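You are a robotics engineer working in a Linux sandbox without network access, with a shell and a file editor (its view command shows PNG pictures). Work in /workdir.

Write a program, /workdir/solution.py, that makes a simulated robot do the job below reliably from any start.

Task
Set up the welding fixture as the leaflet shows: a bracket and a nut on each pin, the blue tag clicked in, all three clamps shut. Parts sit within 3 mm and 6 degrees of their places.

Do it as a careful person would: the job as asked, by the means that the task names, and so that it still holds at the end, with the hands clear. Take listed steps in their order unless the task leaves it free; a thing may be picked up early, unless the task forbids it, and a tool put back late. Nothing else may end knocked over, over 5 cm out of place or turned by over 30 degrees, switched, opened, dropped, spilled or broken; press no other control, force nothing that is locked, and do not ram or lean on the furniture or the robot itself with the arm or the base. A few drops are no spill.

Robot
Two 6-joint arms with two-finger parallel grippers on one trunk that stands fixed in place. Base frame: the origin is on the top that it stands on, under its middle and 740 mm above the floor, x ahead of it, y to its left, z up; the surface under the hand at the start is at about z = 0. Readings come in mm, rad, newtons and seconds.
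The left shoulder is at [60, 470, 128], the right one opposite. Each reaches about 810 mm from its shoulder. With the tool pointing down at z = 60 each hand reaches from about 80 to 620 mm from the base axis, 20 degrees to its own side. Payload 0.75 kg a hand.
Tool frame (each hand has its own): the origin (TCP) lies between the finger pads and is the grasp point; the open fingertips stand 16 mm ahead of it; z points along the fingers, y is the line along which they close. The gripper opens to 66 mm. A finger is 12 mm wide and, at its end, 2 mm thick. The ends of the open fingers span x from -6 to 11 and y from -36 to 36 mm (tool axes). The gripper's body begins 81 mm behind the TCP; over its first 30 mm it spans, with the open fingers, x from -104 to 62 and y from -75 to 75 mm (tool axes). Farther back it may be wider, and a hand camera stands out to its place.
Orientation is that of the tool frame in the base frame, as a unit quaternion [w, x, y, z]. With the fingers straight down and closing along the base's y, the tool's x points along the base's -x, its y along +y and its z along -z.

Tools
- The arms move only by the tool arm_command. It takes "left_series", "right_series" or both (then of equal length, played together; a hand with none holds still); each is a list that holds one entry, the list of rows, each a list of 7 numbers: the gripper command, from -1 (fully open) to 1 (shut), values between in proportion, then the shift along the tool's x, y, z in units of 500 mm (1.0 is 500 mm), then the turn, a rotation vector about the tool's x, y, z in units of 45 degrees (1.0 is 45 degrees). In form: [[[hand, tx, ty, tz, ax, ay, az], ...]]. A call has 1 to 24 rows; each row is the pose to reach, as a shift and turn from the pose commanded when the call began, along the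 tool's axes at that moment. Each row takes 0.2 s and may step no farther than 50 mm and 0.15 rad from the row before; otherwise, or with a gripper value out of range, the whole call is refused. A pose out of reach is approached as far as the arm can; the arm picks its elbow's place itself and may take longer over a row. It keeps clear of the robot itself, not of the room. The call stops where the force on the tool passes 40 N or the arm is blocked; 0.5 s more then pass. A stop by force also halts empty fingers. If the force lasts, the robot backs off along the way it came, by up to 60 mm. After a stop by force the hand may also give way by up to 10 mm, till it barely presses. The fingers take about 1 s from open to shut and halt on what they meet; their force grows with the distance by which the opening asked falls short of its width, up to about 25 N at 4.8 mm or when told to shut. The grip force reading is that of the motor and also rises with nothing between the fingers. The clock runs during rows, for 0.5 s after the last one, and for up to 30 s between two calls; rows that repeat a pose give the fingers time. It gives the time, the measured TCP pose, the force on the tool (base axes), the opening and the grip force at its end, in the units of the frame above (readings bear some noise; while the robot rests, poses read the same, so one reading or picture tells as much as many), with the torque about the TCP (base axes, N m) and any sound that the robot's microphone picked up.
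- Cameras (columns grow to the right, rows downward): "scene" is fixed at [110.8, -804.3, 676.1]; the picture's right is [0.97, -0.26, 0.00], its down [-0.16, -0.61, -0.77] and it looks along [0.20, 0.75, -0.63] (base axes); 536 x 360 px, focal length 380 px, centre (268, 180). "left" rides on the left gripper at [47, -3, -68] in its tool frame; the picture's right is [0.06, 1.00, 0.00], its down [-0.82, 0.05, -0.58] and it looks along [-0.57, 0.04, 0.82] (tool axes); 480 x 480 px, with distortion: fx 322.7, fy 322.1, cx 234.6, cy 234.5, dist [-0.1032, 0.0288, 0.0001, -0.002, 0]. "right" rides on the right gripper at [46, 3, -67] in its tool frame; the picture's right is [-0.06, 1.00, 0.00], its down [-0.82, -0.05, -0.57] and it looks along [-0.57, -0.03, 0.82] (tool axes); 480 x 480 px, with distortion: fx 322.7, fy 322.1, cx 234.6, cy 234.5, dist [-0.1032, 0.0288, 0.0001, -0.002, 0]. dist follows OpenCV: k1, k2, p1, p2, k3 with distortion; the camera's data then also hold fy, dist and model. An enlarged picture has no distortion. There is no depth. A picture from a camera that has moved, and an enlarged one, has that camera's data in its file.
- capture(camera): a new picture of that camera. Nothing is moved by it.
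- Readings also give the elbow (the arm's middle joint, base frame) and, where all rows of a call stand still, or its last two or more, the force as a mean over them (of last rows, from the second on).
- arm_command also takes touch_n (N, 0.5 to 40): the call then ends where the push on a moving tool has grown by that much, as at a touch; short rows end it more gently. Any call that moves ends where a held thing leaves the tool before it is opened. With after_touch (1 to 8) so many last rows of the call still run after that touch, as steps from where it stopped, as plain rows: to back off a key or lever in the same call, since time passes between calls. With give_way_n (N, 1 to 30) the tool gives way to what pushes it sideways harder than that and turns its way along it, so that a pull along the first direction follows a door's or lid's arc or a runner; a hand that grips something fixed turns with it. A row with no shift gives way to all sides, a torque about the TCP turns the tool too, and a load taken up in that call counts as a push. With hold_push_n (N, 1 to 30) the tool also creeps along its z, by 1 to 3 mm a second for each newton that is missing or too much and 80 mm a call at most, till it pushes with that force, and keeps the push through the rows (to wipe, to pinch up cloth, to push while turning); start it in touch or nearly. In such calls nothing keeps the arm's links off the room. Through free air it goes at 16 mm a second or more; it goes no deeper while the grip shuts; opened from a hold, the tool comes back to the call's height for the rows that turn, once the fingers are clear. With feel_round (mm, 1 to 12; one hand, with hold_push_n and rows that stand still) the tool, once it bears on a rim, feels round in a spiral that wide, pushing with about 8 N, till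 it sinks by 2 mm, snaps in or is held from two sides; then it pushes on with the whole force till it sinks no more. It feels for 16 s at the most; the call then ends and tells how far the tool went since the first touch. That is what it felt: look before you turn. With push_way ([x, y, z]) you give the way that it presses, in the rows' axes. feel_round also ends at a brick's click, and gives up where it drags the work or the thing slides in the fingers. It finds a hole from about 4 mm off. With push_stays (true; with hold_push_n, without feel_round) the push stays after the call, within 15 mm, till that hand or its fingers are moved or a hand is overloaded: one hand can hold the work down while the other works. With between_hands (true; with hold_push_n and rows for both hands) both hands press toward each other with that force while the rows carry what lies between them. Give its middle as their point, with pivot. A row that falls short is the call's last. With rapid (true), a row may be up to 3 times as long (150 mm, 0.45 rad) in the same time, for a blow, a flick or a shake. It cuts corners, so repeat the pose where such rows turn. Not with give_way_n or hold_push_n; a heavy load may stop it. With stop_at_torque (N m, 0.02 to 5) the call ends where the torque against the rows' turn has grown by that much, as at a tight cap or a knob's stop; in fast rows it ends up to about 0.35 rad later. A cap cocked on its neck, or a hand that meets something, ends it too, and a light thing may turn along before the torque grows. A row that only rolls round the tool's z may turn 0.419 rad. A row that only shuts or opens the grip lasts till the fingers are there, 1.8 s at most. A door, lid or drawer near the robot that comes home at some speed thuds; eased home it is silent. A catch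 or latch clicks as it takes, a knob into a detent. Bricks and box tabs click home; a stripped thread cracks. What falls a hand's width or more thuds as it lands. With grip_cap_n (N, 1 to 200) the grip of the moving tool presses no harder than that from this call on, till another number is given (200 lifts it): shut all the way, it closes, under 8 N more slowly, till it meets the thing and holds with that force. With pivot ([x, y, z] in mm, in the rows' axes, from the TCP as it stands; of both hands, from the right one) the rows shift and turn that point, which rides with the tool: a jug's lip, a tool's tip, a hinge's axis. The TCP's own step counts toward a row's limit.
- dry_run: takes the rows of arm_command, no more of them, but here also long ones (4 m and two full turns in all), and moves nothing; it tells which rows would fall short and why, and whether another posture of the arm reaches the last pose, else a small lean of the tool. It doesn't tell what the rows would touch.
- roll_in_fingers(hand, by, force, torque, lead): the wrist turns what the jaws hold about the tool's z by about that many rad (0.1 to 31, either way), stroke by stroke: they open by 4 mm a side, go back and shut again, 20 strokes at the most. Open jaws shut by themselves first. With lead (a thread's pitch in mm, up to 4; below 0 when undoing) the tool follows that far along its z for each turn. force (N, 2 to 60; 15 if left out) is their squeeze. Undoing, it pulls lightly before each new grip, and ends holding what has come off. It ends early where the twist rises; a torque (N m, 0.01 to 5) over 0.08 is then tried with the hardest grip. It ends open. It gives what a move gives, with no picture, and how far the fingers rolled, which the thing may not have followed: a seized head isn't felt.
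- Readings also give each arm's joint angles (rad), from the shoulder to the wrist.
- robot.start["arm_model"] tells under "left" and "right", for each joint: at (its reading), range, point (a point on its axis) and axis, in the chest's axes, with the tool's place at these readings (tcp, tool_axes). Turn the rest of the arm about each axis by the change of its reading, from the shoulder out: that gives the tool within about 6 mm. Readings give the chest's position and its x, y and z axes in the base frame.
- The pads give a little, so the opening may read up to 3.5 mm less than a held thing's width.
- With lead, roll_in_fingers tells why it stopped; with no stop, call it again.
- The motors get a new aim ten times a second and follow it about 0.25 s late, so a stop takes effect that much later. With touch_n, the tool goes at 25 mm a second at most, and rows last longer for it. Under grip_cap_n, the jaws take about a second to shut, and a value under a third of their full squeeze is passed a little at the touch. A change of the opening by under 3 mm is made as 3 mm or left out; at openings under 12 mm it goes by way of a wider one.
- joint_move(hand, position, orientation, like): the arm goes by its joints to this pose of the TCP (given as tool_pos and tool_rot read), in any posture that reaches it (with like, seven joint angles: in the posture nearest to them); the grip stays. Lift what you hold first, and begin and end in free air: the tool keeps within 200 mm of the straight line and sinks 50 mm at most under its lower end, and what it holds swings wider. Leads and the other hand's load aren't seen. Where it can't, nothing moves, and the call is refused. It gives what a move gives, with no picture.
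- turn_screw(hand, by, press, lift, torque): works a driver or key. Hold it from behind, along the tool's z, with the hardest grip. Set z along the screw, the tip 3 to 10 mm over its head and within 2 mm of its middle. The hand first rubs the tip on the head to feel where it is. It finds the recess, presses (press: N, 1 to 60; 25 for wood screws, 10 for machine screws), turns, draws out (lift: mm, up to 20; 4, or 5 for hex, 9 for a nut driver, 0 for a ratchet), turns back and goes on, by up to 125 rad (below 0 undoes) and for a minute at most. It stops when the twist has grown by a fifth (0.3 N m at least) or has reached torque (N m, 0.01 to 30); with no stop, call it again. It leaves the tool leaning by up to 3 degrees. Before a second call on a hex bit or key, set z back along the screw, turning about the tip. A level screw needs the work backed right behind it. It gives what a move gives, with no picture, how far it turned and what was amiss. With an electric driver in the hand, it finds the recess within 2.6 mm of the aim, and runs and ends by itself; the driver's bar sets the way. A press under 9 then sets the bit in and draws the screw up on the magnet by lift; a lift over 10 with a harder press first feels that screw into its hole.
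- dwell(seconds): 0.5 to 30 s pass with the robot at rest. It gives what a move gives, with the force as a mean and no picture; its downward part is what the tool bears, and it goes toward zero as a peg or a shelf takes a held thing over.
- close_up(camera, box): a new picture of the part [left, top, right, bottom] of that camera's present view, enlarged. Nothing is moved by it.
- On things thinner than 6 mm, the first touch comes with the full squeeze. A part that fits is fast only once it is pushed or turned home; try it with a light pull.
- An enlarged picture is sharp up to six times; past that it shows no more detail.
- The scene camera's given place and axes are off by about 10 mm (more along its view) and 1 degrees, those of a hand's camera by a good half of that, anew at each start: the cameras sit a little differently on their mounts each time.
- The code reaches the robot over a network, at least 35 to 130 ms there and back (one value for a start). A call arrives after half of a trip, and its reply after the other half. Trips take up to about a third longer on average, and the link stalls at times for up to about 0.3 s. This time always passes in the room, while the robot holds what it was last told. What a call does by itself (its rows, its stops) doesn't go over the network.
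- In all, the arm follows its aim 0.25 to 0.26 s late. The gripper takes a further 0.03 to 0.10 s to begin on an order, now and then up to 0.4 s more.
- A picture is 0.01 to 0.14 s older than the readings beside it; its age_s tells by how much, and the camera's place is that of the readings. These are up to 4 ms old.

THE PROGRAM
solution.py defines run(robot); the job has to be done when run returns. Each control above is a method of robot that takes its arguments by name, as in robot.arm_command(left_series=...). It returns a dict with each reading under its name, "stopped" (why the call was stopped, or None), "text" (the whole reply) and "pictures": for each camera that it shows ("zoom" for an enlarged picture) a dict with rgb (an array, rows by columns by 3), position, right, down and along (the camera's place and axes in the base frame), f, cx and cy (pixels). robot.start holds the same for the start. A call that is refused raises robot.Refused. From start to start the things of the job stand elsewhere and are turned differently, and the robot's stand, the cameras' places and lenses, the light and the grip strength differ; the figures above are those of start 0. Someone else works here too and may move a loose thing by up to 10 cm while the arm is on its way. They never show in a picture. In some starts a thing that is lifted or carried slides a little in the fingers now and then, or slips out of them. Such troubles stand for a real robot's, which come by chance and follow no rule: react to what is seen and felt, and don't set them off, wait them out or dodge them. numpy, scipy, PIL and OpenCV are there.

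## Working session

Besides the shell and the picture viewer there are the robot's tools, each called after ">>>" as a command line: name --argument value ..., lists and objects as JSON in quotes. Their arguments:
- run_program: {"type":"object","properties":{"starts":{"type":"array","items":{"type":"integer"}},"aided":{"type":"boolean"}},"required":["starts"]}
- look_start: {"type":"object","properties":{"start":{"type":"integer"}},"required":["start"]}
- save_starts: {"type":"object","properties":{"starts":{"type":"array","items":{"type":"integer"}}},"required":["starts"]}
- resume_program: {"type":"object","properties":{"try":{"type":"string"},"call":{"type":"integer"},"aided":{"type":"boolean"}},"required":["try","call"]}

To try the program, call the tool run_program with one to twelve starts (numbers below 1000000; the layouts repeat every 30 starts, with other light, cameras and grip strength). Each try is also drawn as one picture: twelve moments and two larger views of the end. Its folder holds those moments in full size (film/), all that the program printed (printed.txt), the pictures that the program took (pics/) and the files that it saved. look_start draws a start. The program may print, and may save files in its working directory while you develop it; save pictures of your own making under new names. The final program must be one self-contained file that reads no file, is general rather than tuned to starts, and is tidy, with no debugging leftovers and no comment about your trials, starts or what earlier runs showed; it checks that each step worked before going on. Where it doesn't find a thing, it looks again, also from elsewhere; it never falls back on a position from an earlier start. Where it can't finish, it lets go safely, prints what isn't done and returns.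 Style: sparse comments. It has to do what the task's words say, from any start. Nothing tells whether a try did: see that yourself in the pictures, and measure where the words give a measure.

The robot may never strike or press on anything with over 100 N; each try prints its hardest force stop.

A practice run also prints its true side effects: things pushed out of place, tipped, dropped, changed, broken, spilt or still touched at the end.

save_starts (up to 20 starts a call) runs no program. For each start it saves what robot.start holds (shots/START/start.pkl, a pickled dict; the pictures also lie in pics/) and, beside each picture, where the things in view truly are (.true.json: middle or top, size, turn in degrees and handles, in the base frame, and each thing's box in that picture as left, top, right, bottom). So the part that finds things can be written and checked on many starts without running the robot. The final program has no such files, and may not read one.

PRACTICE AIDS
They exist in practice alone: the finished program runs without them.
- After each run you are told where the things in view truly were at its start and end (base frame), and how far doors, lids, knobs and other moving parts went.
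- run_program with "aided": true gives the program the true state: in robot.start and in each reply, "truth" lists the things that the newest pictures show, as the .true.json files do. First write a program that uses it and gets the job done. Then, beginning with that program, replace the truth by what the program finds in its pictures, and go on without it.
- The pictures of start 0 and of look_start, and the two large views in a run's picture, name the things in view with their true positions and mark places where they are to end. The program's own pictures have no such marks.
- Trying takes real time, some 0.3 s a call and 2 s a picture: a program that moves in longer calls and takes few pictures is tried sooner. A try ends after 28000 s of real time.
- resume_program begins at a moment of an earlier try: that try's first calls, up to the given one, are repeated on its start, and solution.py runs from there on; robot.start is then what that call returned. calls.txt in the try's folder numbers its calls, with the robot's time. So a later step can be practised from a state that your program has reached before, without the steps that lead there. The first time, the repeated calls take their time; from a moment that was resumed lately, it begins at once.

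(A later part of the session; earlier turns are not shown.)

```bash
cd /workdir/src; cat c_vision.py
```

```text
# ---------------------------------------------------------------- seeing

def camera_pose(picture):
    u, _, v = np.linalg.svd(np.array([picture["right"], picture["down"], picture["along"]]).T)
    pose = shift(*picture["position"])
    pose[:3, :3] = u @ v
    return pose


class Fit:
    """An edge fit: the pose, its information, how many edge points were in sight and the share that matched."""

    def __init__(self, pose, information=None, count=0, share=0.0):
        self.pose, self.information, self.count, self.share = pose, information, count, share


class View:
    """An undistorted picture of a hand's camera."""

    def __init__(self, picture, arm):
        self.arm, self.q, self.tool = arm, arm.q, arm.tool
        self.camera = self.tool @ arm.mount
        self.eye = self.camera[:3, 3]
        self.width = max(arm.width, arm.load.width + 2 if arm.load else 0)
        self.fingers = [Thing(shape, self.tool @ shift(y=side * self.width / 2)) for side, shape in FINGERS.items()]
        self.focal = np.array([picture["f"], picture.get("fy", picture["f"])])
        self.middle = np.array([picture["cx"], picture["cy"]])
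        self.size = np.array(picture["rgb"].shape[1::-1])
        lens = np.r_[np.c_[np.diag(self.focal), self.middle], [[0, 0, 1]]]
        maps = cv2.initUndistortRectifyMap(lens, np.array(picture.get("dist", np.zeros(5)), float), None, lens,
                                           tuple(self.size), cv2.CV_32FC1)
        self.rgb = cv2.remap(picture["rgb"], *maps, cv2.INTER_CUBIC, borderMode=cv2.BORDER_REPLICATE)

    def blurred(self, sigma):
        return cv2.GaussianBlur(self.rgb.astype(np.float32), (0, 0), sigma)

    def project(self, pose, points):
        local = apply(inv(self.camera) @ pose, points)
        return local[..., :2] / np.maximum(local[..., 2:], 1) * self.focal + self.middle

    def on_level(self, pixels, z):
        flat = (np.asarray(pixels) - self.middle) / self.focal
        rays = np.c_[flat, np.ones(len(flat))] @ self.camera[:3, :3].T
        return self.eye + rays * ((z - self.eye[2]) / np.minimum(rays[:, 2], -0.05))[:, None]

    def in_sight(self, points, others):
        pixels = self.project(np.eye(4), points)
        seen = ((pixels > 4) & (pixels < self.size - 5)).all(1)
        for other in self.fingers + list(others):
            seen[seen] = ~other.hides(points[seen], self.eye, 0.7)
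        return seen

    def edges(self, shape, pose, others):
        points, tangents = shape.edges(apply(inv(pose), self.eye))
        world = apply(pose, points)
        lifted = world + 1.2 * (self.eye - world) / norm(self.eye - world)[:, None]
        seen = self.in_sight(lifted, others) & ~Thing(shape, pose).hides(world, self.eye, -0.25)
        return points[seen], tangents[seen]

    def normals(self, pose, points, tangents):
        pixels = self.project(pose, points)
        along = self.project(pose, points + 0.1 * tangents) - pixels
        return pixels, along[:, ::-1] * (-1, 1) / (norm(along)[:, None] + 1e-9)

    def scale(self, shape, pose):
        """Pixels per mm at the thing."""
        return self.focal[0] / norm(apply(pose, shape.centre) - self.eye)

    def scan(self, shape, pose, others, reach, turn=0.0, axes=np.eye(4)):
        """Best match of the edges on a grid of turns about z and shifts across it, in a frame fixed to the shape."""
        points, tangents = self.edges(shape, pose, others)
        if len(points) < 8:
            return pose
        points, tangents = (column[::len(column) // 160 + 1] for column in (points, tangents))
        scale = self.scale(shape, pose)
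        step = max(1 / scale, reach / 16, 0.3)
        image = self.blurred(step * scale)
        gradient = [cv2.Sobel(image, -1, dx, 1 - dx) * step * scale / 8 for dx in (1, 0)]
        steps = np.arange(-round(reach / step), round(reach / step) + 1) * step
        shifts = np.array(list(itertools.product(steps, steps))) @ axes[:3, :2].T
        turns = min(12, math.ceil(turn * shape.radius / step / 2))
        best = (-1, pose)
        for angle in np.linspace(-turn, turn, 2 * turns + 1) if turns else [0]:
            turned = pose @ axes @ rz(angle) @ inv(axes)
            normals = self.normals(turned, points, tangents)[1].astype(np.float32)
            pixels = self.project(turned, points + shifts[:, None]).astype(np.float32)
            across = norm(sum(cv2.remap(g, pixels, None, cv2.INTER_LINEAR) * normals[:, i, None]
                              for i, g in enumerate(gradient)))
            scores = (across / (across + 8)).mean(1) * (1 - 0.1 * (norm(shifts) / reach) ** 2)
            scores *= 1 - 0.1 * (angle / (turn or 1)) ** 2
            if scores.max() > best[0]:
                best = (scores.max(), turned @ shift(*shifts[scores.argmax()]))
        return best[1]

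    def fit(self, shape, pose, others, spread, reach=2.0, start=None, axes=np.eye(4)):
        """Draws the shape's edges onto the picture's; spread tells how far it may shift and turn in the axes."""
        prior, lever = pose, np.kron(np.eye(2), axes[:3, :3].T)
        lever[:3, 3:] = axes[:3, :3].T @ np.cross(axes[:3, 3], np.eye(3))
        stiffness = lever.T @ np.diag(1 / np.array(spread, float) ** 2) @ lever
        image, scale = self.blurred(0.7), self.scale(shape, pose)
        tolerance = max(0.8, shape.slack * scale)
        pose = pose if start is None else start
        for span in np.geomspace(max(4, reach * scale), 2 * tolerance, 6):
            points, tangents = self.edges(shape, pose, others)
            if len(points) < 8:
                return Fit(pose)
            pixels, normals = self.normals(pose, points, tangents)
            offsets, found = nearest_edges(image, pixels, normals, span)
            targets = pixels + normals * offsets[:, None]
            doubt = tolerance ** 2 * max(1, len(points) / 30)
            for _ in range(3):
                relative = inv(self.camera) @ pose
                local = apply(relative, points)
                misses = ((self.project(pose, points) - targets) * normals).sum(1)
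                pull = normals * self.focal / local[:, 2:]
                pull = np.c_[pull, -(pull * local[:, :2]).sum(1) / local[:, 2]] @ relative[:3, :3]
                slopes = np.c_[pull, np.cross(points, pull)]
                weights = found / (1 + (3 * misses / span) ** 2)
                information = slopes.T @ (slopes * weights[:, None])
                error = slopes.T @ (weights * misses) + doubt * stiffness @ to_vector(inv(prior) @ pose)
                pose = pose @ from_vector(-np.linalg.solve(information + doubt * stiffness, error))
        return Fit(pose, information, len(points), float((found & (abs(misses) < tolerance)).mean()))

    def measure(self, shape, pose, others, spread, reach, turn=0.0, axes=np.eye(4)):
        """Scans, then fits; from near and from farther, since a strong edge may draw a faint one off."""
        start = self.scan(shape, pose, others, reach, turn, axes)
        return max((self.fit(shape, pose, others, spread, span, start, axes) for span in (0.7, 2)), key=lambda fit: fit.share)

    def colours(self):
        """Masks of what is not the table's teal, by the colour names of the parts."""
        r, g, b = cv2.split(self.blurred(1.0))
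        teal = (g - r) / (g + r + 12)
        table = (teal > 0.1) & (teal < 0.45) & (b < 1.45 * g) & (g > 30)
        level, light = (np.median(teal[table]), np.median(g[table])) if table.sum() > 2000 else (0.25, 80)
        plain = teal < 0.45 * level
        return {"any": plain, "white": plain & (g > light) & (r < 1.5 * b),
                "blue": (b > 1.45 * g + 4) & (b > 1.8 * r),
                "copper": (r > 1.7 * b + 6) & (r > 1.25 * g) & (g > 1.15 * b) | (r > 235) & (r > 1.3 * b), "glare": r > 235,
                "red": (r > 2.3 * g) & (r > 2 * b) & (r > 50) & (g < 1.3 * b)}

    def open_table(self, others, level=0.0):
        """Mask of the pixels whose sight reaches the level past the fingers and the given things."""
        u, v = np.meshgrid(np.arange(0, self.size[0], 4) + 1.5, np.arange(0, self.size[1], 4) + 1.5)
        points = self.on_level(np.c_[u.ravel(), v.ravel()], level + 1)
        seen = norm(points - self.eye) < 2.2 * (self.eye[2] - level)
        for other in self.fingers + list(others):
            seen[seen] = ~other.hides(points[seen], self.eye, 2.0 if other in self.fingers else 3.0)
        return cv2.resize(seen.reshape(u.shape).astype(np.uint8), tuple(self.size), interpolation=cv2.INTER_NEAREST) > 0

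    def outline(self, shape, pose, size, corner=0.0, zoom=1.0):
        mask = np.zeros((size, size), np.uint8)
        for piece in shape.pieces:
            pixels = np.clip((self.project(pose, piece) - corner) * zoom, -2000, 2000)
            cv2.fillConvexPoly(mask, cv2.convexHull(np.round(pixels * 8).astype(np.int32)), 1, shift=3)
        return mask

    def evidence(self, kind, seen):
        """For each pixel, how well it suits the inside and the surroundings of a thing of this kind."""
        own, other = self.colours[kind.colour], self.colours["any"]
        inside = np.select([own, other], [1, 0.3], -1)
        outside = 1 - 2 * (own if kind.colour in ("blue", "copper") else other)
        return np.float32(inside * seen), np.float32(outside * seen)

    def detect(self, kinds, others, level=0.0):
        """Score, kind and pose of each thing that rests on the level."""
        seen, found = self.open_table(others, level), []
        scale, claimed = self.focal[0] / (self.eye[2] - level), np.zeros(seen.shape, np.uint8)
        for colour in ("blue", "copper", "any"):
            group = [kind for kind in kinds if kind.colour.replace("white", "any") == colour]
            for _ in range(8 if group else 0):
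                size = max(3, round(0.5 * scale * min(kind.width for kind in group)))
                dense = cv2.blur(np.float32(self.colours[colour] & seen & (claimed == 0)), (size, size))
                if dense.max() < 0.7:
                    break
                blobs = cv2.connectedComponents(np.uint8(dense > dense.max() - 0.1))[1]
                blob = blobs == blobs.flat[dense.argmax()]
                pixels = np.argwhere(blob)[:, ::-1]
                seed = pixels[norm(pixels - pixels.mean(0)).argmin()]
                score, kind, pose = max((self.explain(kind, rest, seed, level, seen)
                                         for kind in group for rest in kind.rests), key=lambda entry: entry[0])
                if score > 0.3:
                    found.append((score, kind, pose))
                    blob = self.outline(kind.shape, pose, len(seen))
                    cv2.circle(blob, seed.tolist(), size, 1, -1)
                claimed |= cv2.dilate(np.uint8(blob), np.ones((size + 2, size + 2)))
        return found

    def explain(self, kind, rest, pixel, level, seen):
        """The best match of a kind, lying in the given way, with the blob at the pixel."""
        evidence, centre = self.evidence(kind, seen), apply(rest, kind.shape.centre)
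        upright = rest[2, 2] > 0.9
        period = kind.period if upright else 2 * math.pi
        at = self.on_level([pixel], level + centre[2])[0]
        pose = shift(*at - centre) @ rest
        for turns, slack in ((np.arange(0, period + 0.01, 0.2), 0.7 * kind.shape.radius),
                             (np.linspace(-0.15, 0.15, 7) if period else [0], 6)):
            at = apply(pose, kind.shape.centre)
            score, pose = self.match(kind.shape, [shift(*at) @ rz(a) @ shift(*-at) @ pose for a in turns], evidence, slack)
        body = self.outline(kind.shape, pose, len(seen))
        rim = 2 * math.ceil(7 * self.focal[0] / norm(self.eye - at)) + 1
        share = seen[cv2.dilate(body, np.ones((rim, rim))) > 0].sum() / max(cv2.dilate(body, np.ones((rim, rim))).sum(), 1)
        return score / (0.4 + 0.6 * share) - 0.02 * (not upright), kind, pose

    def match(self, shape, poses, evidence, slack):
        """The pose, shifted by up to slack, whose outline is filled with the colour and has none around it."""
        centre = apply(poses[0], shape.centre)
        middle = self.project(np.eye(4), centre)
        scale = self.focal[0] / max(apply(inv(self.camera), centre)[2], 40)
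        zoom = min(1.0, 36 / (shape.radius * scale))
        half, slide, rim = (math.ceil(length * scale * zoom) for length in (1.35 * shape.radius + 8, slack, 7))
        cut = np.c_[np.eye(2) * zoom, half + slide - middle * zoom]
        images = [cv2.warpAffine(image, cut, (2 * (half + slide) + 1,) * 2) for image in evidence]
        best = (-9, poses[0])
        for pose in poses:
            body = self.outline(shape, pose, 2 * half + 1, middle - half / zoom, zoom)
            around = cv2.dilate(body, cv2.getStructuringElement(cv2.MORPH_ELLIPSE, (2 * rim + 1,) * 2)) - body
            scores = sum(cv2.matchTemplate(image, np.float32(mask), cv2.TM_CCORR) / max(int(mask.sum()), 1)
                         for image, mask in zip(images, (body, around))) / 2
            _, score, _, place = cv2.minMaxLoc(scores)
            if score > best[0]:
                pixel = middle + (np.array(place) - slide) / zoom
                best = (score, shift(*self.on_level([pixel], centre[2])[0] - centre) @ pose)
        return best

    def locate(self, thing, others, reach, turn=0.12):
        """Fits a thing that rests near its pose."""
        shape, axes = thing.shape, shift(*thing.shape.centre) @ rotation(thing.pose).T
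        turn *= bool(thing.kind.period) or thing.lying
        return self.measure(shape, thing.pose, others, (5, 5, 1, 0.003, 0.003, turn + 1e-4), reach, turn, axes)

    def proud(self, thing, others):
        """How far a thing's highest corner stands above where it would be if the thing rested at its pose."""
        shape, axes = thing.shape, shift(*thing.shape.centre) @ rotation(thing.pose).T
        fits = [self.fit(shape, thing.pose, others, (2, 2, 3, 0.07, 0.07, 0.03), reach, axes=axes) for reach in (1, 2.5, 5)]
        return apply(max(fits, key=lambda fit: fit.share).pose - thing.pose, shape.box)[:, 2].max()

    def filled(self, kind, pose, others):
        """The share of a thing's surface in sight that has its colour."""
        points = apply(pose, kind.shape.centre + 0.85 * (kind.cloud - kind.shape.centre))
        lifted = points + 4 * (self.eye - points) / norm(self.eye - points)[:, None]
        u, v = np.round(self.project(np.eye(4), points[self.in_sight(lifted, others)])).astype(int).T
        return (self.colours[kind.colour] | self.colours["glare"])[v, u].sum() / max(len(u), 5)


def nearest_edges(image, pixels, normals, reach):
    """Offset along each normal to the strongest near edge, and whether there is one."""
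    steps = np.arange(-reach - 1, reach + 1.01, 0.5)
    across = pixels[:, None] + steps[:, None] * normals[:, None]
    along = (normals[:, ::-1] * (-1, 1))[:, None]
    profiles = sum(cv2.remap(image, (across + k * along).astype(np.float32), None, cv2.INTER_LINEAR,
                             borderMode=cv2.BORDER_REPLICATE) for k in (-1, 0, 1)) / 3
    slopes = norm(np.gradient(profiles, steps, axis=1)) / math.sqrt(3)
    before, here, after = slopes[:, :-2], slopes[:, 1:-1], slopes[:, 2:]
    peaks = np.where((here >= before) & (here > after), here, 0)
    best = np.arange(len(pixels)), np.argmax(peaks * np.exp(-(steps[1:-1] / reach) ** 2), axis=1)
    bend = np.minimum(before[best] - 2 * here[best] + after[best], -1e-6)
    offsets = steps[1:-1][best[1]] + np.clip(0.25 * (before[best] - after[best]) / bend, -0.5, 0.5)
    return offsets, peaks[best] > 1.5 + 0.006 * profiles.mean((1, 2))


def find_plate(views):
    """Rough pose of the plate: a rectangle that is not table, with three red handles behind it."""
    cell = 4
    grid = np.stack(np.meshgrid(np.arange(-100, 750, cell), np.arange(-450, 450, cell), indexing="ij"), -1)
    solid, handles = np.zeros((2, *grid.shape[:2]), np.float32)
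    for view in views:
        colours, seen = view.colours, view.open_table([])
        for image, z, total in ((colours["any"] * 2 - 1, TOP, solid), (colours["red"], PIVOT_Z, handles)):
            pixels = view.project(shift(z=z), np.dstack([grid, np.zeros(grid.shape[:2])])).astype(np.float32)
            total += cv2.remap((image * seen).astype(np.float32), pixels, None, cv2.INTER_LINEAR)
    solid, handles = np.clip(solid, -1, 1), cv2.dilate(np.clip(handles, 0, 1), np.ones((5, 5)))
    window = np.stack(np.meshgrid(*[np.arange(-65, 66) * cell] * 2, indexing="ij"), -1)
    found = []
    for yaw in np.radians(np.arange(-40, 41, 2)):
        x, y = np.moveaxis(window @ rz(yaw)[:2, :2], -1, 0)
        out = np.maximum(abs(x - 35) - 120, abs(y) - 160)
        body = np.select([out < -30, out < 0, (out < 25) & (x < 150)], [0.4, 1, -1])
        grips = (abs(x - PIVOT_X - 50) < 28) & (abs((y + 50) % 100 - 50) < 8) & (abs(y) < 120)
        scores = sum(cv2.filter2D(image, -1, (weight * mask / abs(mask).sum()).astype(np.float32), borderType=0)
                     for image, mask, weight in ((solid, body, 1), (handles, grips, 0.3)))
        found.append((scores.max(), yaw, *grid.reshape(-1, 2)[scores.argmax()]))
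    _, yaw, x, y = max(found)
    return shift(x, y) @ rz(yaw)


def find_leaflet(views, others):
    """Pose of the leaflet that leans behind the plate: light inside its border and not beyond it."""
    slope = np.array([191, 0, 263]) / 325
    up, across = np.arange(10, 200, 20), np.arange(-200, 201, 20)
    border = [[a * slope + (0, side * (210 + out), 2) for a in up for side in (-1, 1)]
              + [(0, y, 2) - out * slope * (1, 1, out < 0) for y in across] for out in (-5, 5)]
    shifts = np.array(list(itertools.product(np.arange(190, 310, 4), np.arange(-180, 181, 5), [0])))
    lights = [cv2.blur(np.float32((view.colours["white"] * 2 - 1) * view.open_table(others)), (5, 5)) for view in views]
    found = []
    for yaw in np.radians(np.arange(-9, 9.1, 1.5)):
        scores = 0
        for view, light in zip(views, lights):
            for points, sign in zip(border, (1, -1)):
                pixels = view.project(np.eye(4), apply(rz(yaw), points) + shifts[:, None])
                scores += sign * cv2.remap(light, np.float32(pixels), None, cv2.INTER_LINEAR).sum(1)
        found.append((scores.max(), yaw, *shifts[scores.argmax()]))
    _, yaw, x, y, _ = max(found)
    return shift(x, y) @ rz(yaw)
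```

```bash
cd /workdir/src; cat d_arm.py e_cell.py
```

```text
# ---------------------------------------------------------------- one arm

WIDEST = 66.0
# The soft joints trail their command: by sag and friction per N m of load, and by friction without load.
SAG = np.array([0, 3.0, 1.9, 0, 0, 0]) / 1000
LOAD_FRICTION = np.array([0, 2.0, 1.1, 0, 0, 0]) / 1000
FRICTION = np.array([2.0, 2.5, 2.5, 2.5, 3.5, 3.0]) / 1000
# Calibration: joint offsets, the camera's seat on its mount, the shoulder's place and tilt.
CALIBRATION_SPREAD = np.array([0.1, 0.02, 0.02, 0.04, 0.04, 0.04, 6, 6, 6, 0.01, 0.01, 0.01, 30, 30, 3, 0.012, 0.012])


class Arm:
    """Joint values are the motors' readings; poses are true ones, through the calibration."""

    def __init__(self, robot, side):
        self.robot, self.side = robot, side
        self.sign = 1 if side == "left" else -1
        self.joint_signs = np.array([-1, 1, 1, -1, 1, -1]) if side == "left" else np.ones(6)
        self.shoulder = shift(60, 470 * self.sign, 128)
        self.heard = []
        self.note(robot.start)
        self.lens = robot.start["pictures"][side]
        self.given_mount = inv(self.shoulder @ forward(self.q)) @ camera_pose(self.lens)
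        self.base_frame, self.sightings = np.eye(4), []
        self.set_calibration(0 * CALIBRATION_SPREAD)
        self.opening, self.aim = WIDEST, self.q
        self.lean, self.bias = np.zeros(6), np.zeros(6)
        self.command = self.shoulder @ forward(self.q)
        self.load, self.berth = None, None
        self.synced = False

    def note(self, reply):
        self.reply, self.width = reply, reply[self.side + "_gripper_width"]
        self.force = np.array(reply.get(self.side + "_mean force", reply[self.side + "_wrist_force"]))
        self.heard += [line for line in reply["text"].splitlines() if line.startswith("heard")]
        q = np.delete(reply[self.side + "_joint angles"], 2) * self.joint_signs
        pose = forward(q)
        pose[:3, 3] = reply[self.side + "_tool_pos"] - self.shoulder[:3, 3]
        finer = inverse(pose)
        self.q = finer if finer is not None and abs(finer - q).max() < 0.01 else q

    def set_calibration(self, values):
        self.calibration, self.offsets = values, values[:6]
        self.mount = from_vector(values[6:12]) @ self.given_mount
        self.root = shift(*values[12:15]) @ self.base_frame @ self.shoulder @ rx(values[15]) @ ry(values[16])

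    def calibrate(self):
        """Fits the calibration to all sightings of the plate; returns how many agree with it."""
        def misses(values):
            self.set_calibration(values)
            return np.array([weight @ to_vector(camera @ inv(self.tool_at(q) @ self.mount))
                             for q, camera, weight in self.sightings])

        values = self.calibration
        for turn in range(8):
            miss = misses(values)
            slopes = np.stack([(misses(values + step) - miss) / 1e-4 for step in np.eye(len(values)) * 1e-4], -1)
            squares = (miss ** 2).sum(1)
            weights = 1 / (1 + squares / max(15, 2 * np.median(squares))) ** 2 if turn > 2 else np.ones(len(miss))
            normal = np.einsum("nij,n,nik->jk", slopes, weights, slopes) + np.diag(CALIBRATION_SPREAD ** -2)
            values = values - np.linalg.solve(
                normal, np.einsum("nij,n,ni->j", slopes, weights, miss) + values / CALIBRATION_SPREAD ** 2)
        return int(((misses(values) ** 2).sum(1) < 30).sum())

    def sight_plate(self, view, fit):
        scatter = np.linalg.inv(fit.information + 1e-6 * np.eye(6)) * 0.3 + np.diag([0.25] * 3 + [0.001] * 3) ** 2
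        self.sightings.append((view.q, inv(fit.pose) @ view.camera, np.linalg.cholesky(np.linalg.inv(scatter)).T))

    def tool_at(self, q):
        return self.root @ forward(q + self.offsets)

    @property
    def tool(self):
        return self.tool_at(self.q)

    def solve(self, pose, slack=0.0):
        q = inverse(inv(self.root) @ pose)
        if q is None:
            return None
        q -= self.offsets
        return q if ((q > LOWEST - slack) & (q < HIGHEST + slack / 3)).all() else None

    def settle(self):
        for _ in range(4):
            before = self.tool
            self.note(self.robot.dwell(seconds=0.5))
            if norm((self.tool - before)[:3, 3]) < 0.6:
                break

    def look(self, points=None, margin=0.0):
        """A picture, enlarged to the points and a margin round them if they are given."""
        self.settle()
        if points is not None:
            local = apply(inv(self.tool @ self.mount), points)
            depth, lens = np.maximum(local[:, 2:], 20), self.lens
            flat = np.clip(np.r_[(local[:, :2] - margin) / depth, (local[:, :2] + margin) / depth], -0.9, 0.9)
            flat *= 1 + lens["dist"][0] * (flat ** 2).sum(1, keepdims=True)
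            size = len(lens["rgb"])
            pixels = np.clip(flat * lens["f"] + (lens["cx"], lens["cy"]), 0, size)
            side = max(size // 5, int(np.ptp(pixels, axis=0).max()))
            if side < 0.8 * size:
                left, top = np.clip((pixels.min(0) + pixels.max(0) - side) / 2, 0, size - side).astype(int).tolist()
                reply = self.robot.close_up(camera=self.side, box=[left, top, left + side, top + side])
                return View(reply["pictures"]["zoom"], self)
        return View(self.robot.capture(camera=self.side)["pictures"][self.side], self)

    def sync(self):
        """Makes the commanded pose known again after a stop; the hand must be in free air."""
        if not self.synced:
            x, y, z, w = Rotation.from_matrix(self.command[:3, :3]).as_quat()
            self.note(self.robot.joint_move(hand=self.side, position=self.command[:3, 3].tolist(),
                                            orientation=[w, x, y, z], like=self.reply[self.side + "_joint angles"]))
            self.synced = True

    def commands(self, path):
        for q in path:
            self.lean = np.clip(self.lean + (q - self.aim) / 0.002, -1, 1)
            self.aim = q
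            load = weight_torques(q)
            yield self.shoulder @ forward(q + self.bias - SAG * load + self.lean * (FRICTION + LOAD_FRICTION * abs(load)))

    def series(self, poses):
        moves = [to_vector(inv(self.command) @ pose) / np.repeat([500, math.pi / 4], 3) for pose in poses]
        return {self.side + "_series": [[[1 - 2 * self.opening / WIDEST, *move.tolist()] for move in moves]]}

    def allows(self, path):
        """Whether the robot's own guard lets the hand go this way close to the arm's foot, with some to spare."""
        poses = [forward(q) for q in [*np.linspace(self.aim, path[0], 5)[1:-1], *path]]
        poses = [self.shoulder @ shift(*-4 * pose[:2, 3] / norm(pose[:2, 3]), -3) @ pose for pose in poses]
        short = re.search(r"fall short: row ([\d, ]+)", self.robot.dry_run(**self.series(poses))["text"])
        return not short or int(short[1].split(",")[-1]) <= 3

    def send(self, poses, **options):
        """Plays commanded poses as rows; returns why the arm stopped, if it did."""
        steps, last = [], self.command
        for pose in poses:
            move = to_vector(inv(last) @ pose)
            count = max(1, math.ceil(max(norm(move[:3]) / 48, norm(move[3:]) / 0.145)))
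            steps += [last @ from_vector(move * (i + 1) / count) for i in range(count)]
            last = pose
        while steps:
            chunk, steps = steps[:24], steps[24:]
            self.note(self.robot.arm_command(**self.series(chunk), **options))
            self.command = chunk[-1]
            stop = self.reply["stopped"] or ("hand out of reach" in self.reply["text"] and "a pose is out of reach")
            if stop:
                self.command, self.aim, self.synced = self.shoulder @ forward(self.q), self.q, False
                return stop
        return None

    def follow(self, path, hold=2, **options):
        return self.send(list(self.commands(list(path) + [path[-1]] * hold)), **options)

    def line(self, goals, step):
        """Joint values along straight lines from the present aim through the goals."""
        path = []
        for start, goal in zip([self.tool_at(self.aim), *goals], goals):
            move = to_vector(inv(start) @ goal)
            count = max(1, math.ceil(max(norm(move[:3]) / step, norm(move[3:]) / 0.06)))
            path += [self.solve(start @ from_vector(move * (i + 1) / count), slack=0.12) for i in range(count)]
        if any(q is None for q in path):
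            raise Failed("a pose is out of reach")
        return path

    def slide(self, *goals, step=8.0, hold=2, **options):
        stop = self.follow(self.line(goals, step), hold, **options)
        if stop:
            raise Failed(stop)

    def learn(self, gain=1.0):
        """Takes what the arm falls short of its aim into the next commands."""
        self.bias = np.clip(self.bias + gain * (self.aim - self.q), -0.03, 0.03)

    def land(self, near, goal, tolerance):
        """Comes to the goal from a pose near it, again while it ends too far off; tells whether it got there."""
        for attempt in range(5):
            if attempt:
                self.learn(0.5)
            self.slide(near, *[near] * bool(attempt), goal, step=4, hold=3)
            miss, back = (self.tool - goal)[:3, 3], (near - goal)[:3, 3]
            print("  land", miss, self.force)  #D
            if norm(miss) < tolerance * min(1 + attempt / 2.5, 2.2):
                return True
            if miss @ back / norm(back) > 6:
                break
        return False

    def grip(self, opening):
        self.opening = float(np.clip(opening, 0, WIDEST))
        self.send([self.command] * 2)

    def body(self, q, opening):
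        """Points on the hand and the forearm, and the room that each needs."""
        frames = links(q + self.offsets)
        hand = np.concatenate([BODY_CLOUD] + [cloud + (0, side * opening / 2, 0) for side, cloud in FINGER_CLOUDS.items()])
        forearm = apply(self.root @ frames[1], np.outer(np.linspace(0, FOREARM, 11), (1, 0, 0)))
        return (np.r_[apply(self.tool_at(q), hand), forearm],
                np.r_[np.clip((8 - hand[:, 2]) / 20, 0, 4), np.full(len(forearm), 40)])

    def gaps(self, q, opening, things):
        """Spare room between the arm and the table, its own upper arm, the guarded zone round its foot and each thing."""
        points, needed = self.body(q, opening)
        elbow = apply(self.root @ links(q + self.offsets)[0], ELBOW) - self.root[:3, 3]
        hand = points[:-11] - self.root[:3, 3]
        own = norm(hand - np.clip(hand @ elbow / UPPER_ARM ** 2, 0, 1)[:, None] * elbow).min() - 55
        return np.r_[(points[:, 2] - needed).min(), own, gaps([Thing(ARM_ZONE, shift(*self.root[:2, 3]))] + things, points, needed)]



# ---------------------------------------------------------------- the work cell

def reach_cost(q):
    """Grows as the arm nears its full stretch or a joint's end."""
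    return (np.clip(1 - np.minimum(q - LOWEST, HIGHEST - q) / 0.3, 0, 1) ** 2).sum()


class Cell:
    """Both arms, what stands around them, and the ways between."""

    def __init__(self, robot):
        self.arms = [Arm(robot, "right"), Arm(robot, "left")]
        self.plate, self.leaflet = Thing(PLATE, np.eye(4)), Thing(LEAFLET, shift(PIVOT_X + 115))
        self.levers = [Thing(LEVER, shift(PIVOT_X, y, PIVOT_Z)) for y in STATIONS]
        self.mast, *self.walls = (Thing(shape, np.eye(4)) for shape in (MAST, *WALLS))
        self.feet = [Thing(ARM_FOOT, np.eye(4)) for _ in self.arms]
        self.fixed, self.loose = [], []
        self.active, self.setbacks, self.blocked = None, 0, 0
        self.chance = np.random.default_rng(0)

    def things(self, *without):
        held = [arm.load.part for arm in self.arms if arm.load]
        return [thing for thing in self.fixed + self.loose if thing not in without and thing not in held]

    def room(self, arm, q, things):
        least = arm.gaps(q, max(arm.opening, arm.width), things).min()
        if arm.load:
            points = apply(arm.tool_at(q) @ arm.load.seat, arm.load.part.kind.cloud)
            least = min(least, points[:, 2].min(), *gaps(things, points))
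        return least

    def sweep(self, arm, corners):
        """Joint values, one for each row, along straight legs in joint space."""
        dense = np.concatenate([np.linspace(a, b, 13)[1:] for a, b in zip(corners, corners[1:])])
        dense = np.r_[[corners[0]], dense]
        poses = [forward(q) for q in dense]
        moves = np.array([to_vector(inv(a) @ b) for a, b in zip(poses, poses[1:])])
        stride = 22 if arm.load else 32
        along = np.r_[0, np.cumsum(np.maximum(norm(moves[:, :3]) / stride, norm(moves[:, 3:]) / 0.125) + 1e-6)]
        steps = np.full(math.ceil(along[-1]) + 2, 1.0)
        steps[[0, -2, -1]] = 0.5, 0.6, 0.3
        at = np.cumsum(steps) / steps.sum() * along[-1]
        return np.array([np.interp(at, along, column) for column in dense.T]).T

    def route(self, arm, goal):
        """A free way to the goal: straight if it can be, else up and over, else by a detour."""
        things, start = self.things() + [Thing(CLUTTER, np.eye(4))], arm.aim
        ends = [(arm.tool_at(q)[:3, 3], self.room(arm, q, things)) for q in (start, goal)]

        def free(corners, wanted):
            path = self.sweep(arm, corners)
            path = np.r_[path, (path + np.r_[corners[:1], path[:-1]]) / 2]
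            for q in self.chance.permutation(path):
                at = arm.tool_at(q)[:3, 3]
                if self.room(arm, q, things) < min([wanted] + [room - 2 + norm(at - end) / 8 for end, room in ends]):
                    return False
            return True

        def raised(q, height, inward):
            pose = arm.tool_at(q)
            pose[2, 3] = max(pose[2, 3], height)
            toward = arm.root[:2, 3] - pose[:2, 3]
            found = (arm.solve(shift(*toward / norm(toward) * back) @ pose) for back in range(inward, inward + 200, 20))
            return next((q for q in found if q is not None), q)

        ways = [(height, 0) for height in (0, 110, 140, 180, 220, 260)] + list(itertools.product((130, 200), (50, 100, 160)))
        for way in ways[3 * self.blocked:]:
            corners = [start, raised(start, *way), raised(goal, *way), goal]
            if free(corners, 18):
                return self.sweep(arm, corners)
        return self.sweep(arm, self.detour(start, goal, free))

    def detour(self, start, goal, free):
        """Grows trees of free joint values from both ends until they meet."""
        trees, weights = [[[start]], [[goal]]], np.array([1, 1, 0.7, 0.5, 0.5, 0.25])
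        for turn in range(1200):
            own, other, wanted = trees[turn % 2], trees[1 - turn % 2], 15 if turn < 400 else 8
            aim = own[self.chance.integers(len(own))][-1] + self.chance.normal(size=6) * self.chance.uniform(0.02, 0.3) / weights
            aim = np.clip(aim, LOWEST, HIGHEST)
            branch = min(own, key=lambda branch: norm((branch[-1] - aim) * weights))
            if arm.tool_at(aim)[2, 3] < 360 and arm.tool_at(aim)[2, 2] < -0.4 and free([branch[-1], aim], wanted):
                own.append(branch + [aim])
                nearest = min(other, key=lambda branch: norm((branch[-1] - aim) * weights))
                if free([aim, nearest[-1]], wanted):
                    corners = (own[-1] + nearest[::-1])[::-1 if turn % 2 else 1]
                    for i in range(len(corners) - 2, 0, -1):
                        if free([corners[i - 1], corners[i + 1]], wanted):
                            del corners[i]
                    return corners
        raise Failed("no free way")

    def travel(self, arm, goal):
        if self.active not in (None, arm):
            self.park(self.active)
        self.active = arm
        path = self.route(arm, goal)
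        arm.bias *= 0.5
        stop = arm.follow(path)
        self.blocked = self.blocked + 1 if stop else 0
        if stop:
            arm.follow(path[norm(path - arm.q).argmin()::-1][:5])
            raise Failed(stop)
        arm.sync()

    def park(self, arm):
        self.travel(arm, inverse(shift(210, -20 * arm.sign, 150) @ pointing_down()))
        self.active = None

    def viewpoint(self, arm, point, distance, turn, roll=0.0):
        """Joint values from which the camera has the point a little above the middle of its picture."""
        pose = turn @ rx(roll)
        pose[:3, 3] = point - apply(pose, arm.mount[:3, 3] + distance * np.array([-0.42, 0, 0.91]))
        return arm.solve(pose)

    def look_at(self, arm, point, distance, side=None, without=()):
        """Takes a picture of the point from as steep a free place as the arm reaches, if wanted from one side."""
        things, options = self.things(*without), []
        avoided = self.things() + [Thing(MAST_ZONE, self.mast.pose)]
        for yaw, pitch in itertools.product(np.arange(24) * math.pi / 12, (-0.45, -0.3, -0.15, 0, 0.15, 0.3)):
            q = self.viewpoint(arm, point, distance, pointing_down(yaw, pitch))
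            if q is not None:
                cost = 4 * (pitch + 0.45) ** 2 + reach_cost(q) + 0.1 * abs(q - arm.aim).max()
                if side is not None:
                    cost = 4 * pitch ** 2 + reach_cost(q) - math.cos(yaw - side)
                options.append((cost, q))
        for _, q in sorted(options, key=lambda option: option[0]):
            eye = (arm.tool_at(q) @ arm.mount)[:3, 3]
            if (self.room(arm, q, avoided) >= 15 and arm.gaps(q, WIDEST, avoided).min() >= 15
                    and not any(thing.hides([point], eye)[0] for thing in things)):
                self.travel(arm, q)
                if not arm.load and arm.opening < WIDEST:
                    arm.grip(WIDEST)
                return arm.look()
        return None

    def find_fixture(self):
        """Finds the plate, and by looking at it calibrates both arms."""
        for arm in self.arms[::-1]:
            arm.sync()
            self.park(arm)
        self.fixed = []
        for arm in self.arms:
            arm.base_frame, arm.sightings = np.eye(4), []
            arm.set_calibration(0 * CALIBRATION_SPREAD)
        views, pitch = [], (-0.1, 0.2, 0.05)[self.setbacks % 3]
        for arm in self.arms:
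            for x, y, yaw in ((250, 200, 0.5), (240, 130, 1.1)):
                self.travel(arm, arm.solve(shift(x, y * arm.sign, 300) @ pointing_down(-yaw * arm.sign, pitch)))
                views.append(arm.look())
        base = inv(find_plate(views))
        for arm in self.arms:
            arm.base_frame = base
            arm.set_calibration(arm.calibration)
        self.fixed = [self.plate, self.leaflet, self.mast, *self.walls, *self.feet, *self.levers,
                      *(Thing(CLAMP_FOOT, shift(PIVOT_X, y)) for y in STATIONS)]
        self.place_stand()
        if not all(self.calibrate(arm) for arm in self.arms[::-1]):
            raise Failed("the fixture was not found")

    def place_stand(self):
        """Puts the arms' feet, the mast and the walls where the calibration has the shoulders."""
        for foot, arm in zip(self.feet, self.arms):
            foot.pose = shift(*arm.root[:2, 3])
        right, left = (foot.pose[:2, 3] for foot in self.feet)
        for thing in self.mast, *self.walls:
            thing.pose = shift(*(left + right) / 2) @ rz(math.atan2(*(left - right)[::-1]) - math.pi / 2) @ shift(-60)

    def calibrate(self, arm):
        agreed, seen_from = 0, []
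        for _ in range(24):
            options = []
            for _ in range(2000):
                x, y, distance, yaw, pitch, roll = self.chance.uniform(
                    (-30, -100, 170, -math.pi, -0.45, -0.25), (50, 100, 330, math.pi, 0.4, 0.25))
                if agreed < 2:
                    x, y, distance, pitch = 20, y / 3, distance / 4 + 260, pitch / 2
                q = self.viewpoint(arm, np.array([x, y, TOP]), distance, pointing_down(yaw, pitch), roll)
                if q is not None and arm.tool_at(q)[2, 3] > (200 if agreed < 2 else 120) and reach_cost(q) < 0.5:
                    options.append(q)
                if len(options) == 25:
                    break
            options.sort(key=lambda q: -min([norm((q - p) * (2, 2, 1.5, 1.5, 1.5, 0.6)) for p in seen_from] or [0]))
            q = next((q for q in options if self.room(arm, q, self.things()) >= ROOMY
                      and self.room(arm, q, [Thing(t.shape, shift(z=30) @ t.pose) for t in self.fixed]) >= ROOMY), None)
            if q is None:
                continue
            seen_from.append(q)
            self.travel(arm, q)
            view, others = arm.look(), self.things(self.plate)
            pose = view.scan(PLATE, np.eye(4), others, *((48, 0.12) if agreed < 3 else (16, 0.04)), shift(*PLATE.centre))
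            fit = view.fit(PLATE, pose, others, [40] * 3 + [0.2] * 3, reach=8)
            if fit.count > 80 and fit.share > 0.7:
                arm.sight_plate(view, fit)
                agreed = arm.calibrate()
            if agreed >= 11:
                break
        self.place_stand()
        return agreed >= 7
```

```bash
cd /workdir/src; cat f_search.py g_plan.py
```

```text
# ---------------------------------------------------------------- finding the parts

COUNTS = {"tag": 1, "electrode": 3, "pin": 3, "block": 3, "bracket": 3, "nut": 3, "holder": 1}


class Bench(Cell):
    """The cell with the loose parts on its table."""

    def __init__(self, robot):
        super().__init__(robot)
        # What the holder should have, as long as that has not been seen.
        self.slots = [(KINDS[name], shift(x, y, z) @ rz(math.pi / 2))
                      for name, x, z in (("pin", 18, 4), ("nut", -18, HOLDER_TOP)) for y in HOLDER_ROW]
        self.last_seen = None

    def parts(self, name):
        return [thing for thing in self.loose if thing.kind.name == name]

    def missing(self):
        known = [thing.kind for thing in self.loose] + [kind for kind, _ in self.slots]
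        return [KINDS[name] for name, count in COUNTS.items() if known.count(KINDS[name]) < count]

    def forget(self, thing):
        self.last_seen = thing.pose[:3, 3] * (1, 1, 0)
        self.slots += [(part.kind, inv(thing.pose) @ part.pose) for part in thing.stock]
        self.loose = [other for other in self.loose if other is not thing and other not in thing.stock]
        for other in self.loose:
            other.stock = [part for part in other.stock if part is not thing]

    def view_of(self, point, distance, side=None, without=()):
        for arm in sorted(self.arms, key=lambda arm: norm(arm.root[:2, 3] - point[:2]) - 100 * (arm is self.active)):
            view = self.look_at(arm, np.array(point, float), distance, side, without)
            if view:
                return view
        return None

    def survey(self):
        """Looks over the table with each arm and finds the leaflet; returns the views."""
        views = [self.look_at(arm, np.array([230, 140 * arm.sign, 30.0]), 340, without=[self.leaflet])
                 or self.look_at(arm, np.array([150, 200 * arm.sign, 80.0]), 300, without=[self.leaflet])
                 for arm in sorted(self.arms, key=lambda arm: arm is not self.active)]
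        views = [view for view in views if view]
        self.leaflet.pose = find_leaflet(views, self.things(self.leaflet))
        return views

    def notice(self, view):
        """Takes in the missing things that the view shows; returns the places of doubtful ones."""
        doubtful = []
        for score, kind, pose in sorted(view.detect(self.missing(), self.things()), key=lambda entry: -entry[0]):
            thing = Thing(kind.shape, pose, kind)
            fit = view.locate(thing, self.things(), 8) if score > 0.55 else Fit(pose)
            centre = apply(fit.pose, kind.shape.centre)
            if any(other.gap([centre]) < 5 for other in self.things()) or kind not in self.missing():
                continue
            if fit.share > 0.45 and score + fit.share > 1.25:
                thing.pose = fit.pose
                self.loose.append(thing)
            elif score > 0.45 or kind.colour in ("blue", "copper"):
                doubtful.append(centre)
        return doubtful

    def search(self, near=None, views=()):
        """Looks at the least known part of the table, again and again, until nothing is missing."""
        spots = np.array(list(itertools.product(range(-45, 700, 30), range(-720, 631, 30), [1.0])))
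        spots = spots[[all(thing.gap([point]) > 0 for thing in self.fixed) for point in apply(self.mast.pose, spots)]]
        grid, likely = apply(self.mast.pose, spots), np.exp(-(norm((spots - (310, -30, 1)) / (340, 560, 1)) ** 4))
        between = norm(grid[:, None] - grid)
        wanted = likely if near is None else 0.02 * likely + np.exp(-(norm(grid - near) / 120) ** 2)
        doubts, views = np.ones(len(grid)), list(views)
        for turn in range(45 if near is None else 16):
            if not self.missing():
                return
            if not views:
                hand = self.active.tool[:3, 3] if self.active else np.zeros(3)
                gain = (between < 150) @ wanted / (1 + norm(grid - hand) / 700)
                weights = wanted * (between[gain.argmax()] < 150)
                target = weights @ grid / weights.sum() + (0, 0, TOP + 2)
                wanted *= 1 - 0.7 * np.exp(-(norm(grid - target) / 110) ** 2)
                side = self.chance.uniform(-math.pi, math.pi) if turn > 12 else None
                views = [self.view_of(target, 330 if turn % 4 < 3 else 270, side)]
            view = views.pop()
            if view is None:
                continue
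            doubtful = self.notice(view)
            self.trace("search", view)  #D
            seen = view.in_sight(grid, self.things()) & (norm(grid - view.eye) < 1.45 * view.eye[2])
            u, v = view.project(np.eye(4), grid[seen]).astype(int).T
            strange = np.uint8((view.colours["any"] | view.colours["blue"]) & view.open_table(self.things()))
            strange = cv2.dilate(cv2.erode(strange, np.ones((7, 7))), np.ones((45, 45)))
            wanted[seen] *= np.where(strange[v, u], 0.6, 0.02)
            wanted[[any(thing.gap([point]) < 8 for thing in self.loose) for point in grid]] = 0
            for point in doubtful:
                nearest = norm(grid - point).argmin()
                wanted[nearest] += 12 * doubts[nearest] * likely[nearest]
                doubts[between[nearest] < 70] *= 0.1
        raise Failed("not found: " + ", ".join(kind.name for kind in self.missing()))

    def stock(self, holder):
        """Finds which row of the holder has the pins and which the nuts."""
        for side in (None, math.pi / 2, -math.pi / 2, 0):
            view = self.view_of(holder.pose[:3, 3] + (0, 0, 30), 230, side)
            if view is None:
                continue
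            holder.pose = view.locate(holder, self.things(holder), 8).pose
            guesses = []
            for turn in (0, math.pi):
                stock = [Thing(kind.shape, holder.pose @ rz(turn) @ slot, kind) for kind, slot in self.slots]
                guesses.append((np.mean([view.locate(part, self.things(), 2).share for part in stock]), stock))
            (worse, _), (better, stock) = sorted(guesses, key=lambda guess: guess[0])
            print("stock", round(worse, 2), round(better, 2))  #D
            if better > worse + 0.15:
                for part in stock:
                    part.depth = HOLDER_TOP + 6 - part.pose[2, 3]
                holder.stock, self.slots = stock, []
                self.loose += stock
                return
        raise Failed("the pins and nuts were not found")
# ---------------------------------------------------------------- choosing arm and grasp

UP = np.array([0, 0, 1.0])
FAN = [point for radius in (0.25, 0.6, 1.2) for point in ring(radius, 1, sides=8)[:-1]]
SIDESTEPS = [point for radius in (20, 36, 54) for point in ring(radius, 3 + radius / 8, sides=12)[:-1]]
RELAY_COST = 1.2


class Berth:
    """A part's pose, the grasp on it, and the way out from there: by the step lead, then on along way, length in all."""

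    def __init__(self, arm, pose, grasp, spare, lead, way):
        self.arm, self.pose, self.grasp, self.opening = arm, pose, grasp, min(grasp.width + spare, WIDEST)
        self.bend, self.lead, self.way = norm(lead), lead / norm(lead), way / norm(way)
        self.length, self.cost = 0.0, 0.0

    def tool(self, out=0.0, aside=(0, 0)):
        offset = self.lead * min(out, self.bend) + self.way * max(0, out - self.bend) + (*aside, 0)
        return shift(*offset) @ self.pose @ self.grasp.pose

    @property
    def reached(self):
        """Where the held part is, counted from its pose."""
        return (self.arm.tool @ inv(self.grasp.pose) - self.pose)[:3, 3]

    def centre_on(self, guide):
        if guide:
            self.pose = shift(*(guide.pose - self.pose)[:2, 3]) @ self.pose

    def leave(self):
        out = self.reached @ self.lead
        ahead = [self.tool(self.bend, (self.reached - out * self.lead)[:2])] if out < self.bend - 1 else []
        self.arm.slide(*ahead, self.tool(self.length), hold=1)
        self.arm.berth = None


class Site:
    """Where a part of some kind is taken or left, or the bare hand works, and the ways to reach in there.

    The fingers open by spare beyond the part; a thorough site tries more turns and more ways out.
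    """

    def __init__(self, things, pose, depth, spare, kind=None, thorough=False):
        self.kind, self.pose, self.depth, self.spare, self.thorough = kind, pose, depth, spare, thorough
        self.things = [thing for thing in things
                       if norm(apply(thing.pose, thing.shape.centre) - pose[:3, 3]) < thing.shape.radius + 520]
        self.rises = [depth + 7] if depth else [3, 28]
        self.grace = np.maximum(3, 3 - gaps(self.things, apply(pose, kind.cloud))) if kind else None
        step = (kind.period or math.pi / (36 if thorough else 12)) if kind else 2 * math.pi
        flips = kind.flips if kind and pose[2, 2] < 0.9 else [np.eye(4)]
        self.spins = [pose @ flip @ rz(angle) for flip in flips for angle in np.arange(0, 6.28, step)]
        self.reached, self.checked = {}, {}

    def reachable(self, arm, grasp):
        """Cost and pose of each turn of the part that the arm reaches with the grasp."""
        if (arm, grasp) not in self.reached:
            found, lying = [], self.kind and self.pose[2, 2] < 0.9
            for pose in self.spins:
                tool = pose @ grasp.pose
                q = None if lying and abs(tool[2, 1]) > 0.1 else arm.solve(tool)
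                if q is not None:
                    lean = math.acos(min(1, -tool[2, 2]))
                    found.append((2 * lean ** 2 + reach_cost(q) + 0.03 * abs(q[3]) + 0.01 * abs(q[5]) + grasp.cost, pose))
            self.reached[arm, grasp] = sorted(found, key=lambda entry: entry[0])
        return self.reached[arm, grasp]

    def berth(self, arm, grasp):
        if (arm, grasp) not in self.checked:
            best = None
            for cost, pose in self.reachable(arm, grasp):
                back = -(pose @ grasp.pose)[:3, 2]
                leads = np.outer(self.rises, UP)
                ways = [(leads[0], UP), *itertools.product(leads, (back, back + (-0.5, 0, 0), back * (3, 3, 1)))]
                if self.thorough:
                    ways += [(leads[0], way) for way in FAN] + [(lead, back) for lead in SIDESTEPS]
                for extra, (lead, way) in enumerate(ways):
                    least = cost + 0.03 * min(extra, 7)
                    if best and least >= best.cost:
                        break
                    berth = Berth(arm, pose, grasp, self.spare, lead, way)
                    berth.cost = least + self.clear(berth)
                    if berth.cost < (best.cost if best else math.inf):
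                        best = berth
                    if not extra and berth.length < self.rises[0]:
                        break
            self.checked[arm, grasp] = best
        return self.checked[arm, grasp]

    def clear(self, berth, least=0.5):
        """Follows the way out until the hand is well clear, which sets its length; returns what its tightness costs."""
        arm, bend, path, tightest, guarded = berth.arm, berth.bend, [], ROOMY, ROOMY
        own = [Thing(self.kind.shape, berth.pose)] if self.kind else []
        for out in [*np.linspace(0, bend, 2 + int(bend / 12)), *np.arange(bend + 11, bend + 135, 11)]:
            q = arm.solve(berth.tool(out))
            if q is None:
                break
            table, upper_arm, zone, *rooms = arm.gaps(q, berth.opening, self.things + own)
            if own:
                rooms[-1] = 3 * rooms[-1] + 2
            if own and out > self.rises[0]:
                rooms.extend(gaps(self.things, apply(berth.tool(out) @ inv(berth.grasp.pose), self.kind.cloud)) + self.grace)
            room = min(3 * table, upper_arm, zone + 8, *rooms)
            if room < least:
                break
            path.append(q)
            berth.length, tightest, guarded = out, min(tightest, room), min(guarded, zone)
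            if out >= max(45, bend + 15) and min(room, zone) > 13:
                if guarded > 16 or arm.allows(path[::-1]):
                    return (1 + 2 * self.thorough) * 0.6 * max(0, 1 - tightest / 6) ** 2 + max(0, 16 - guarded) / 40 + reach_cost(q) / 2
                berth.length = 0
                break
        return math.inf


def best_transfer(arms, choice, sites, limit=math.inf):
    """The cheapest berths, one at each site, with one arm and one grasp of the choice, and their cost."""
    options = [(sum(site.reachable(arm, grasp)[0][0] for site in sites), arm, grasp)
               for arm, grasp in itertools.product(arms, choice) if all(site.reachable(arm, grasp) for site in sites)]
    best = None
    for least, arm, grasp in sorted(options, key=lambda option: option[0]):
        if least < limit and all(site.berth(arm, grasp) for site in sites):
            berths = [site.berth(arm, grasp) for site in sites]
            if sum(berth.cost for berth in berths) < limit:
                limit, best = sum(berth.cost for berth in berths), berths
    return limit, best
```

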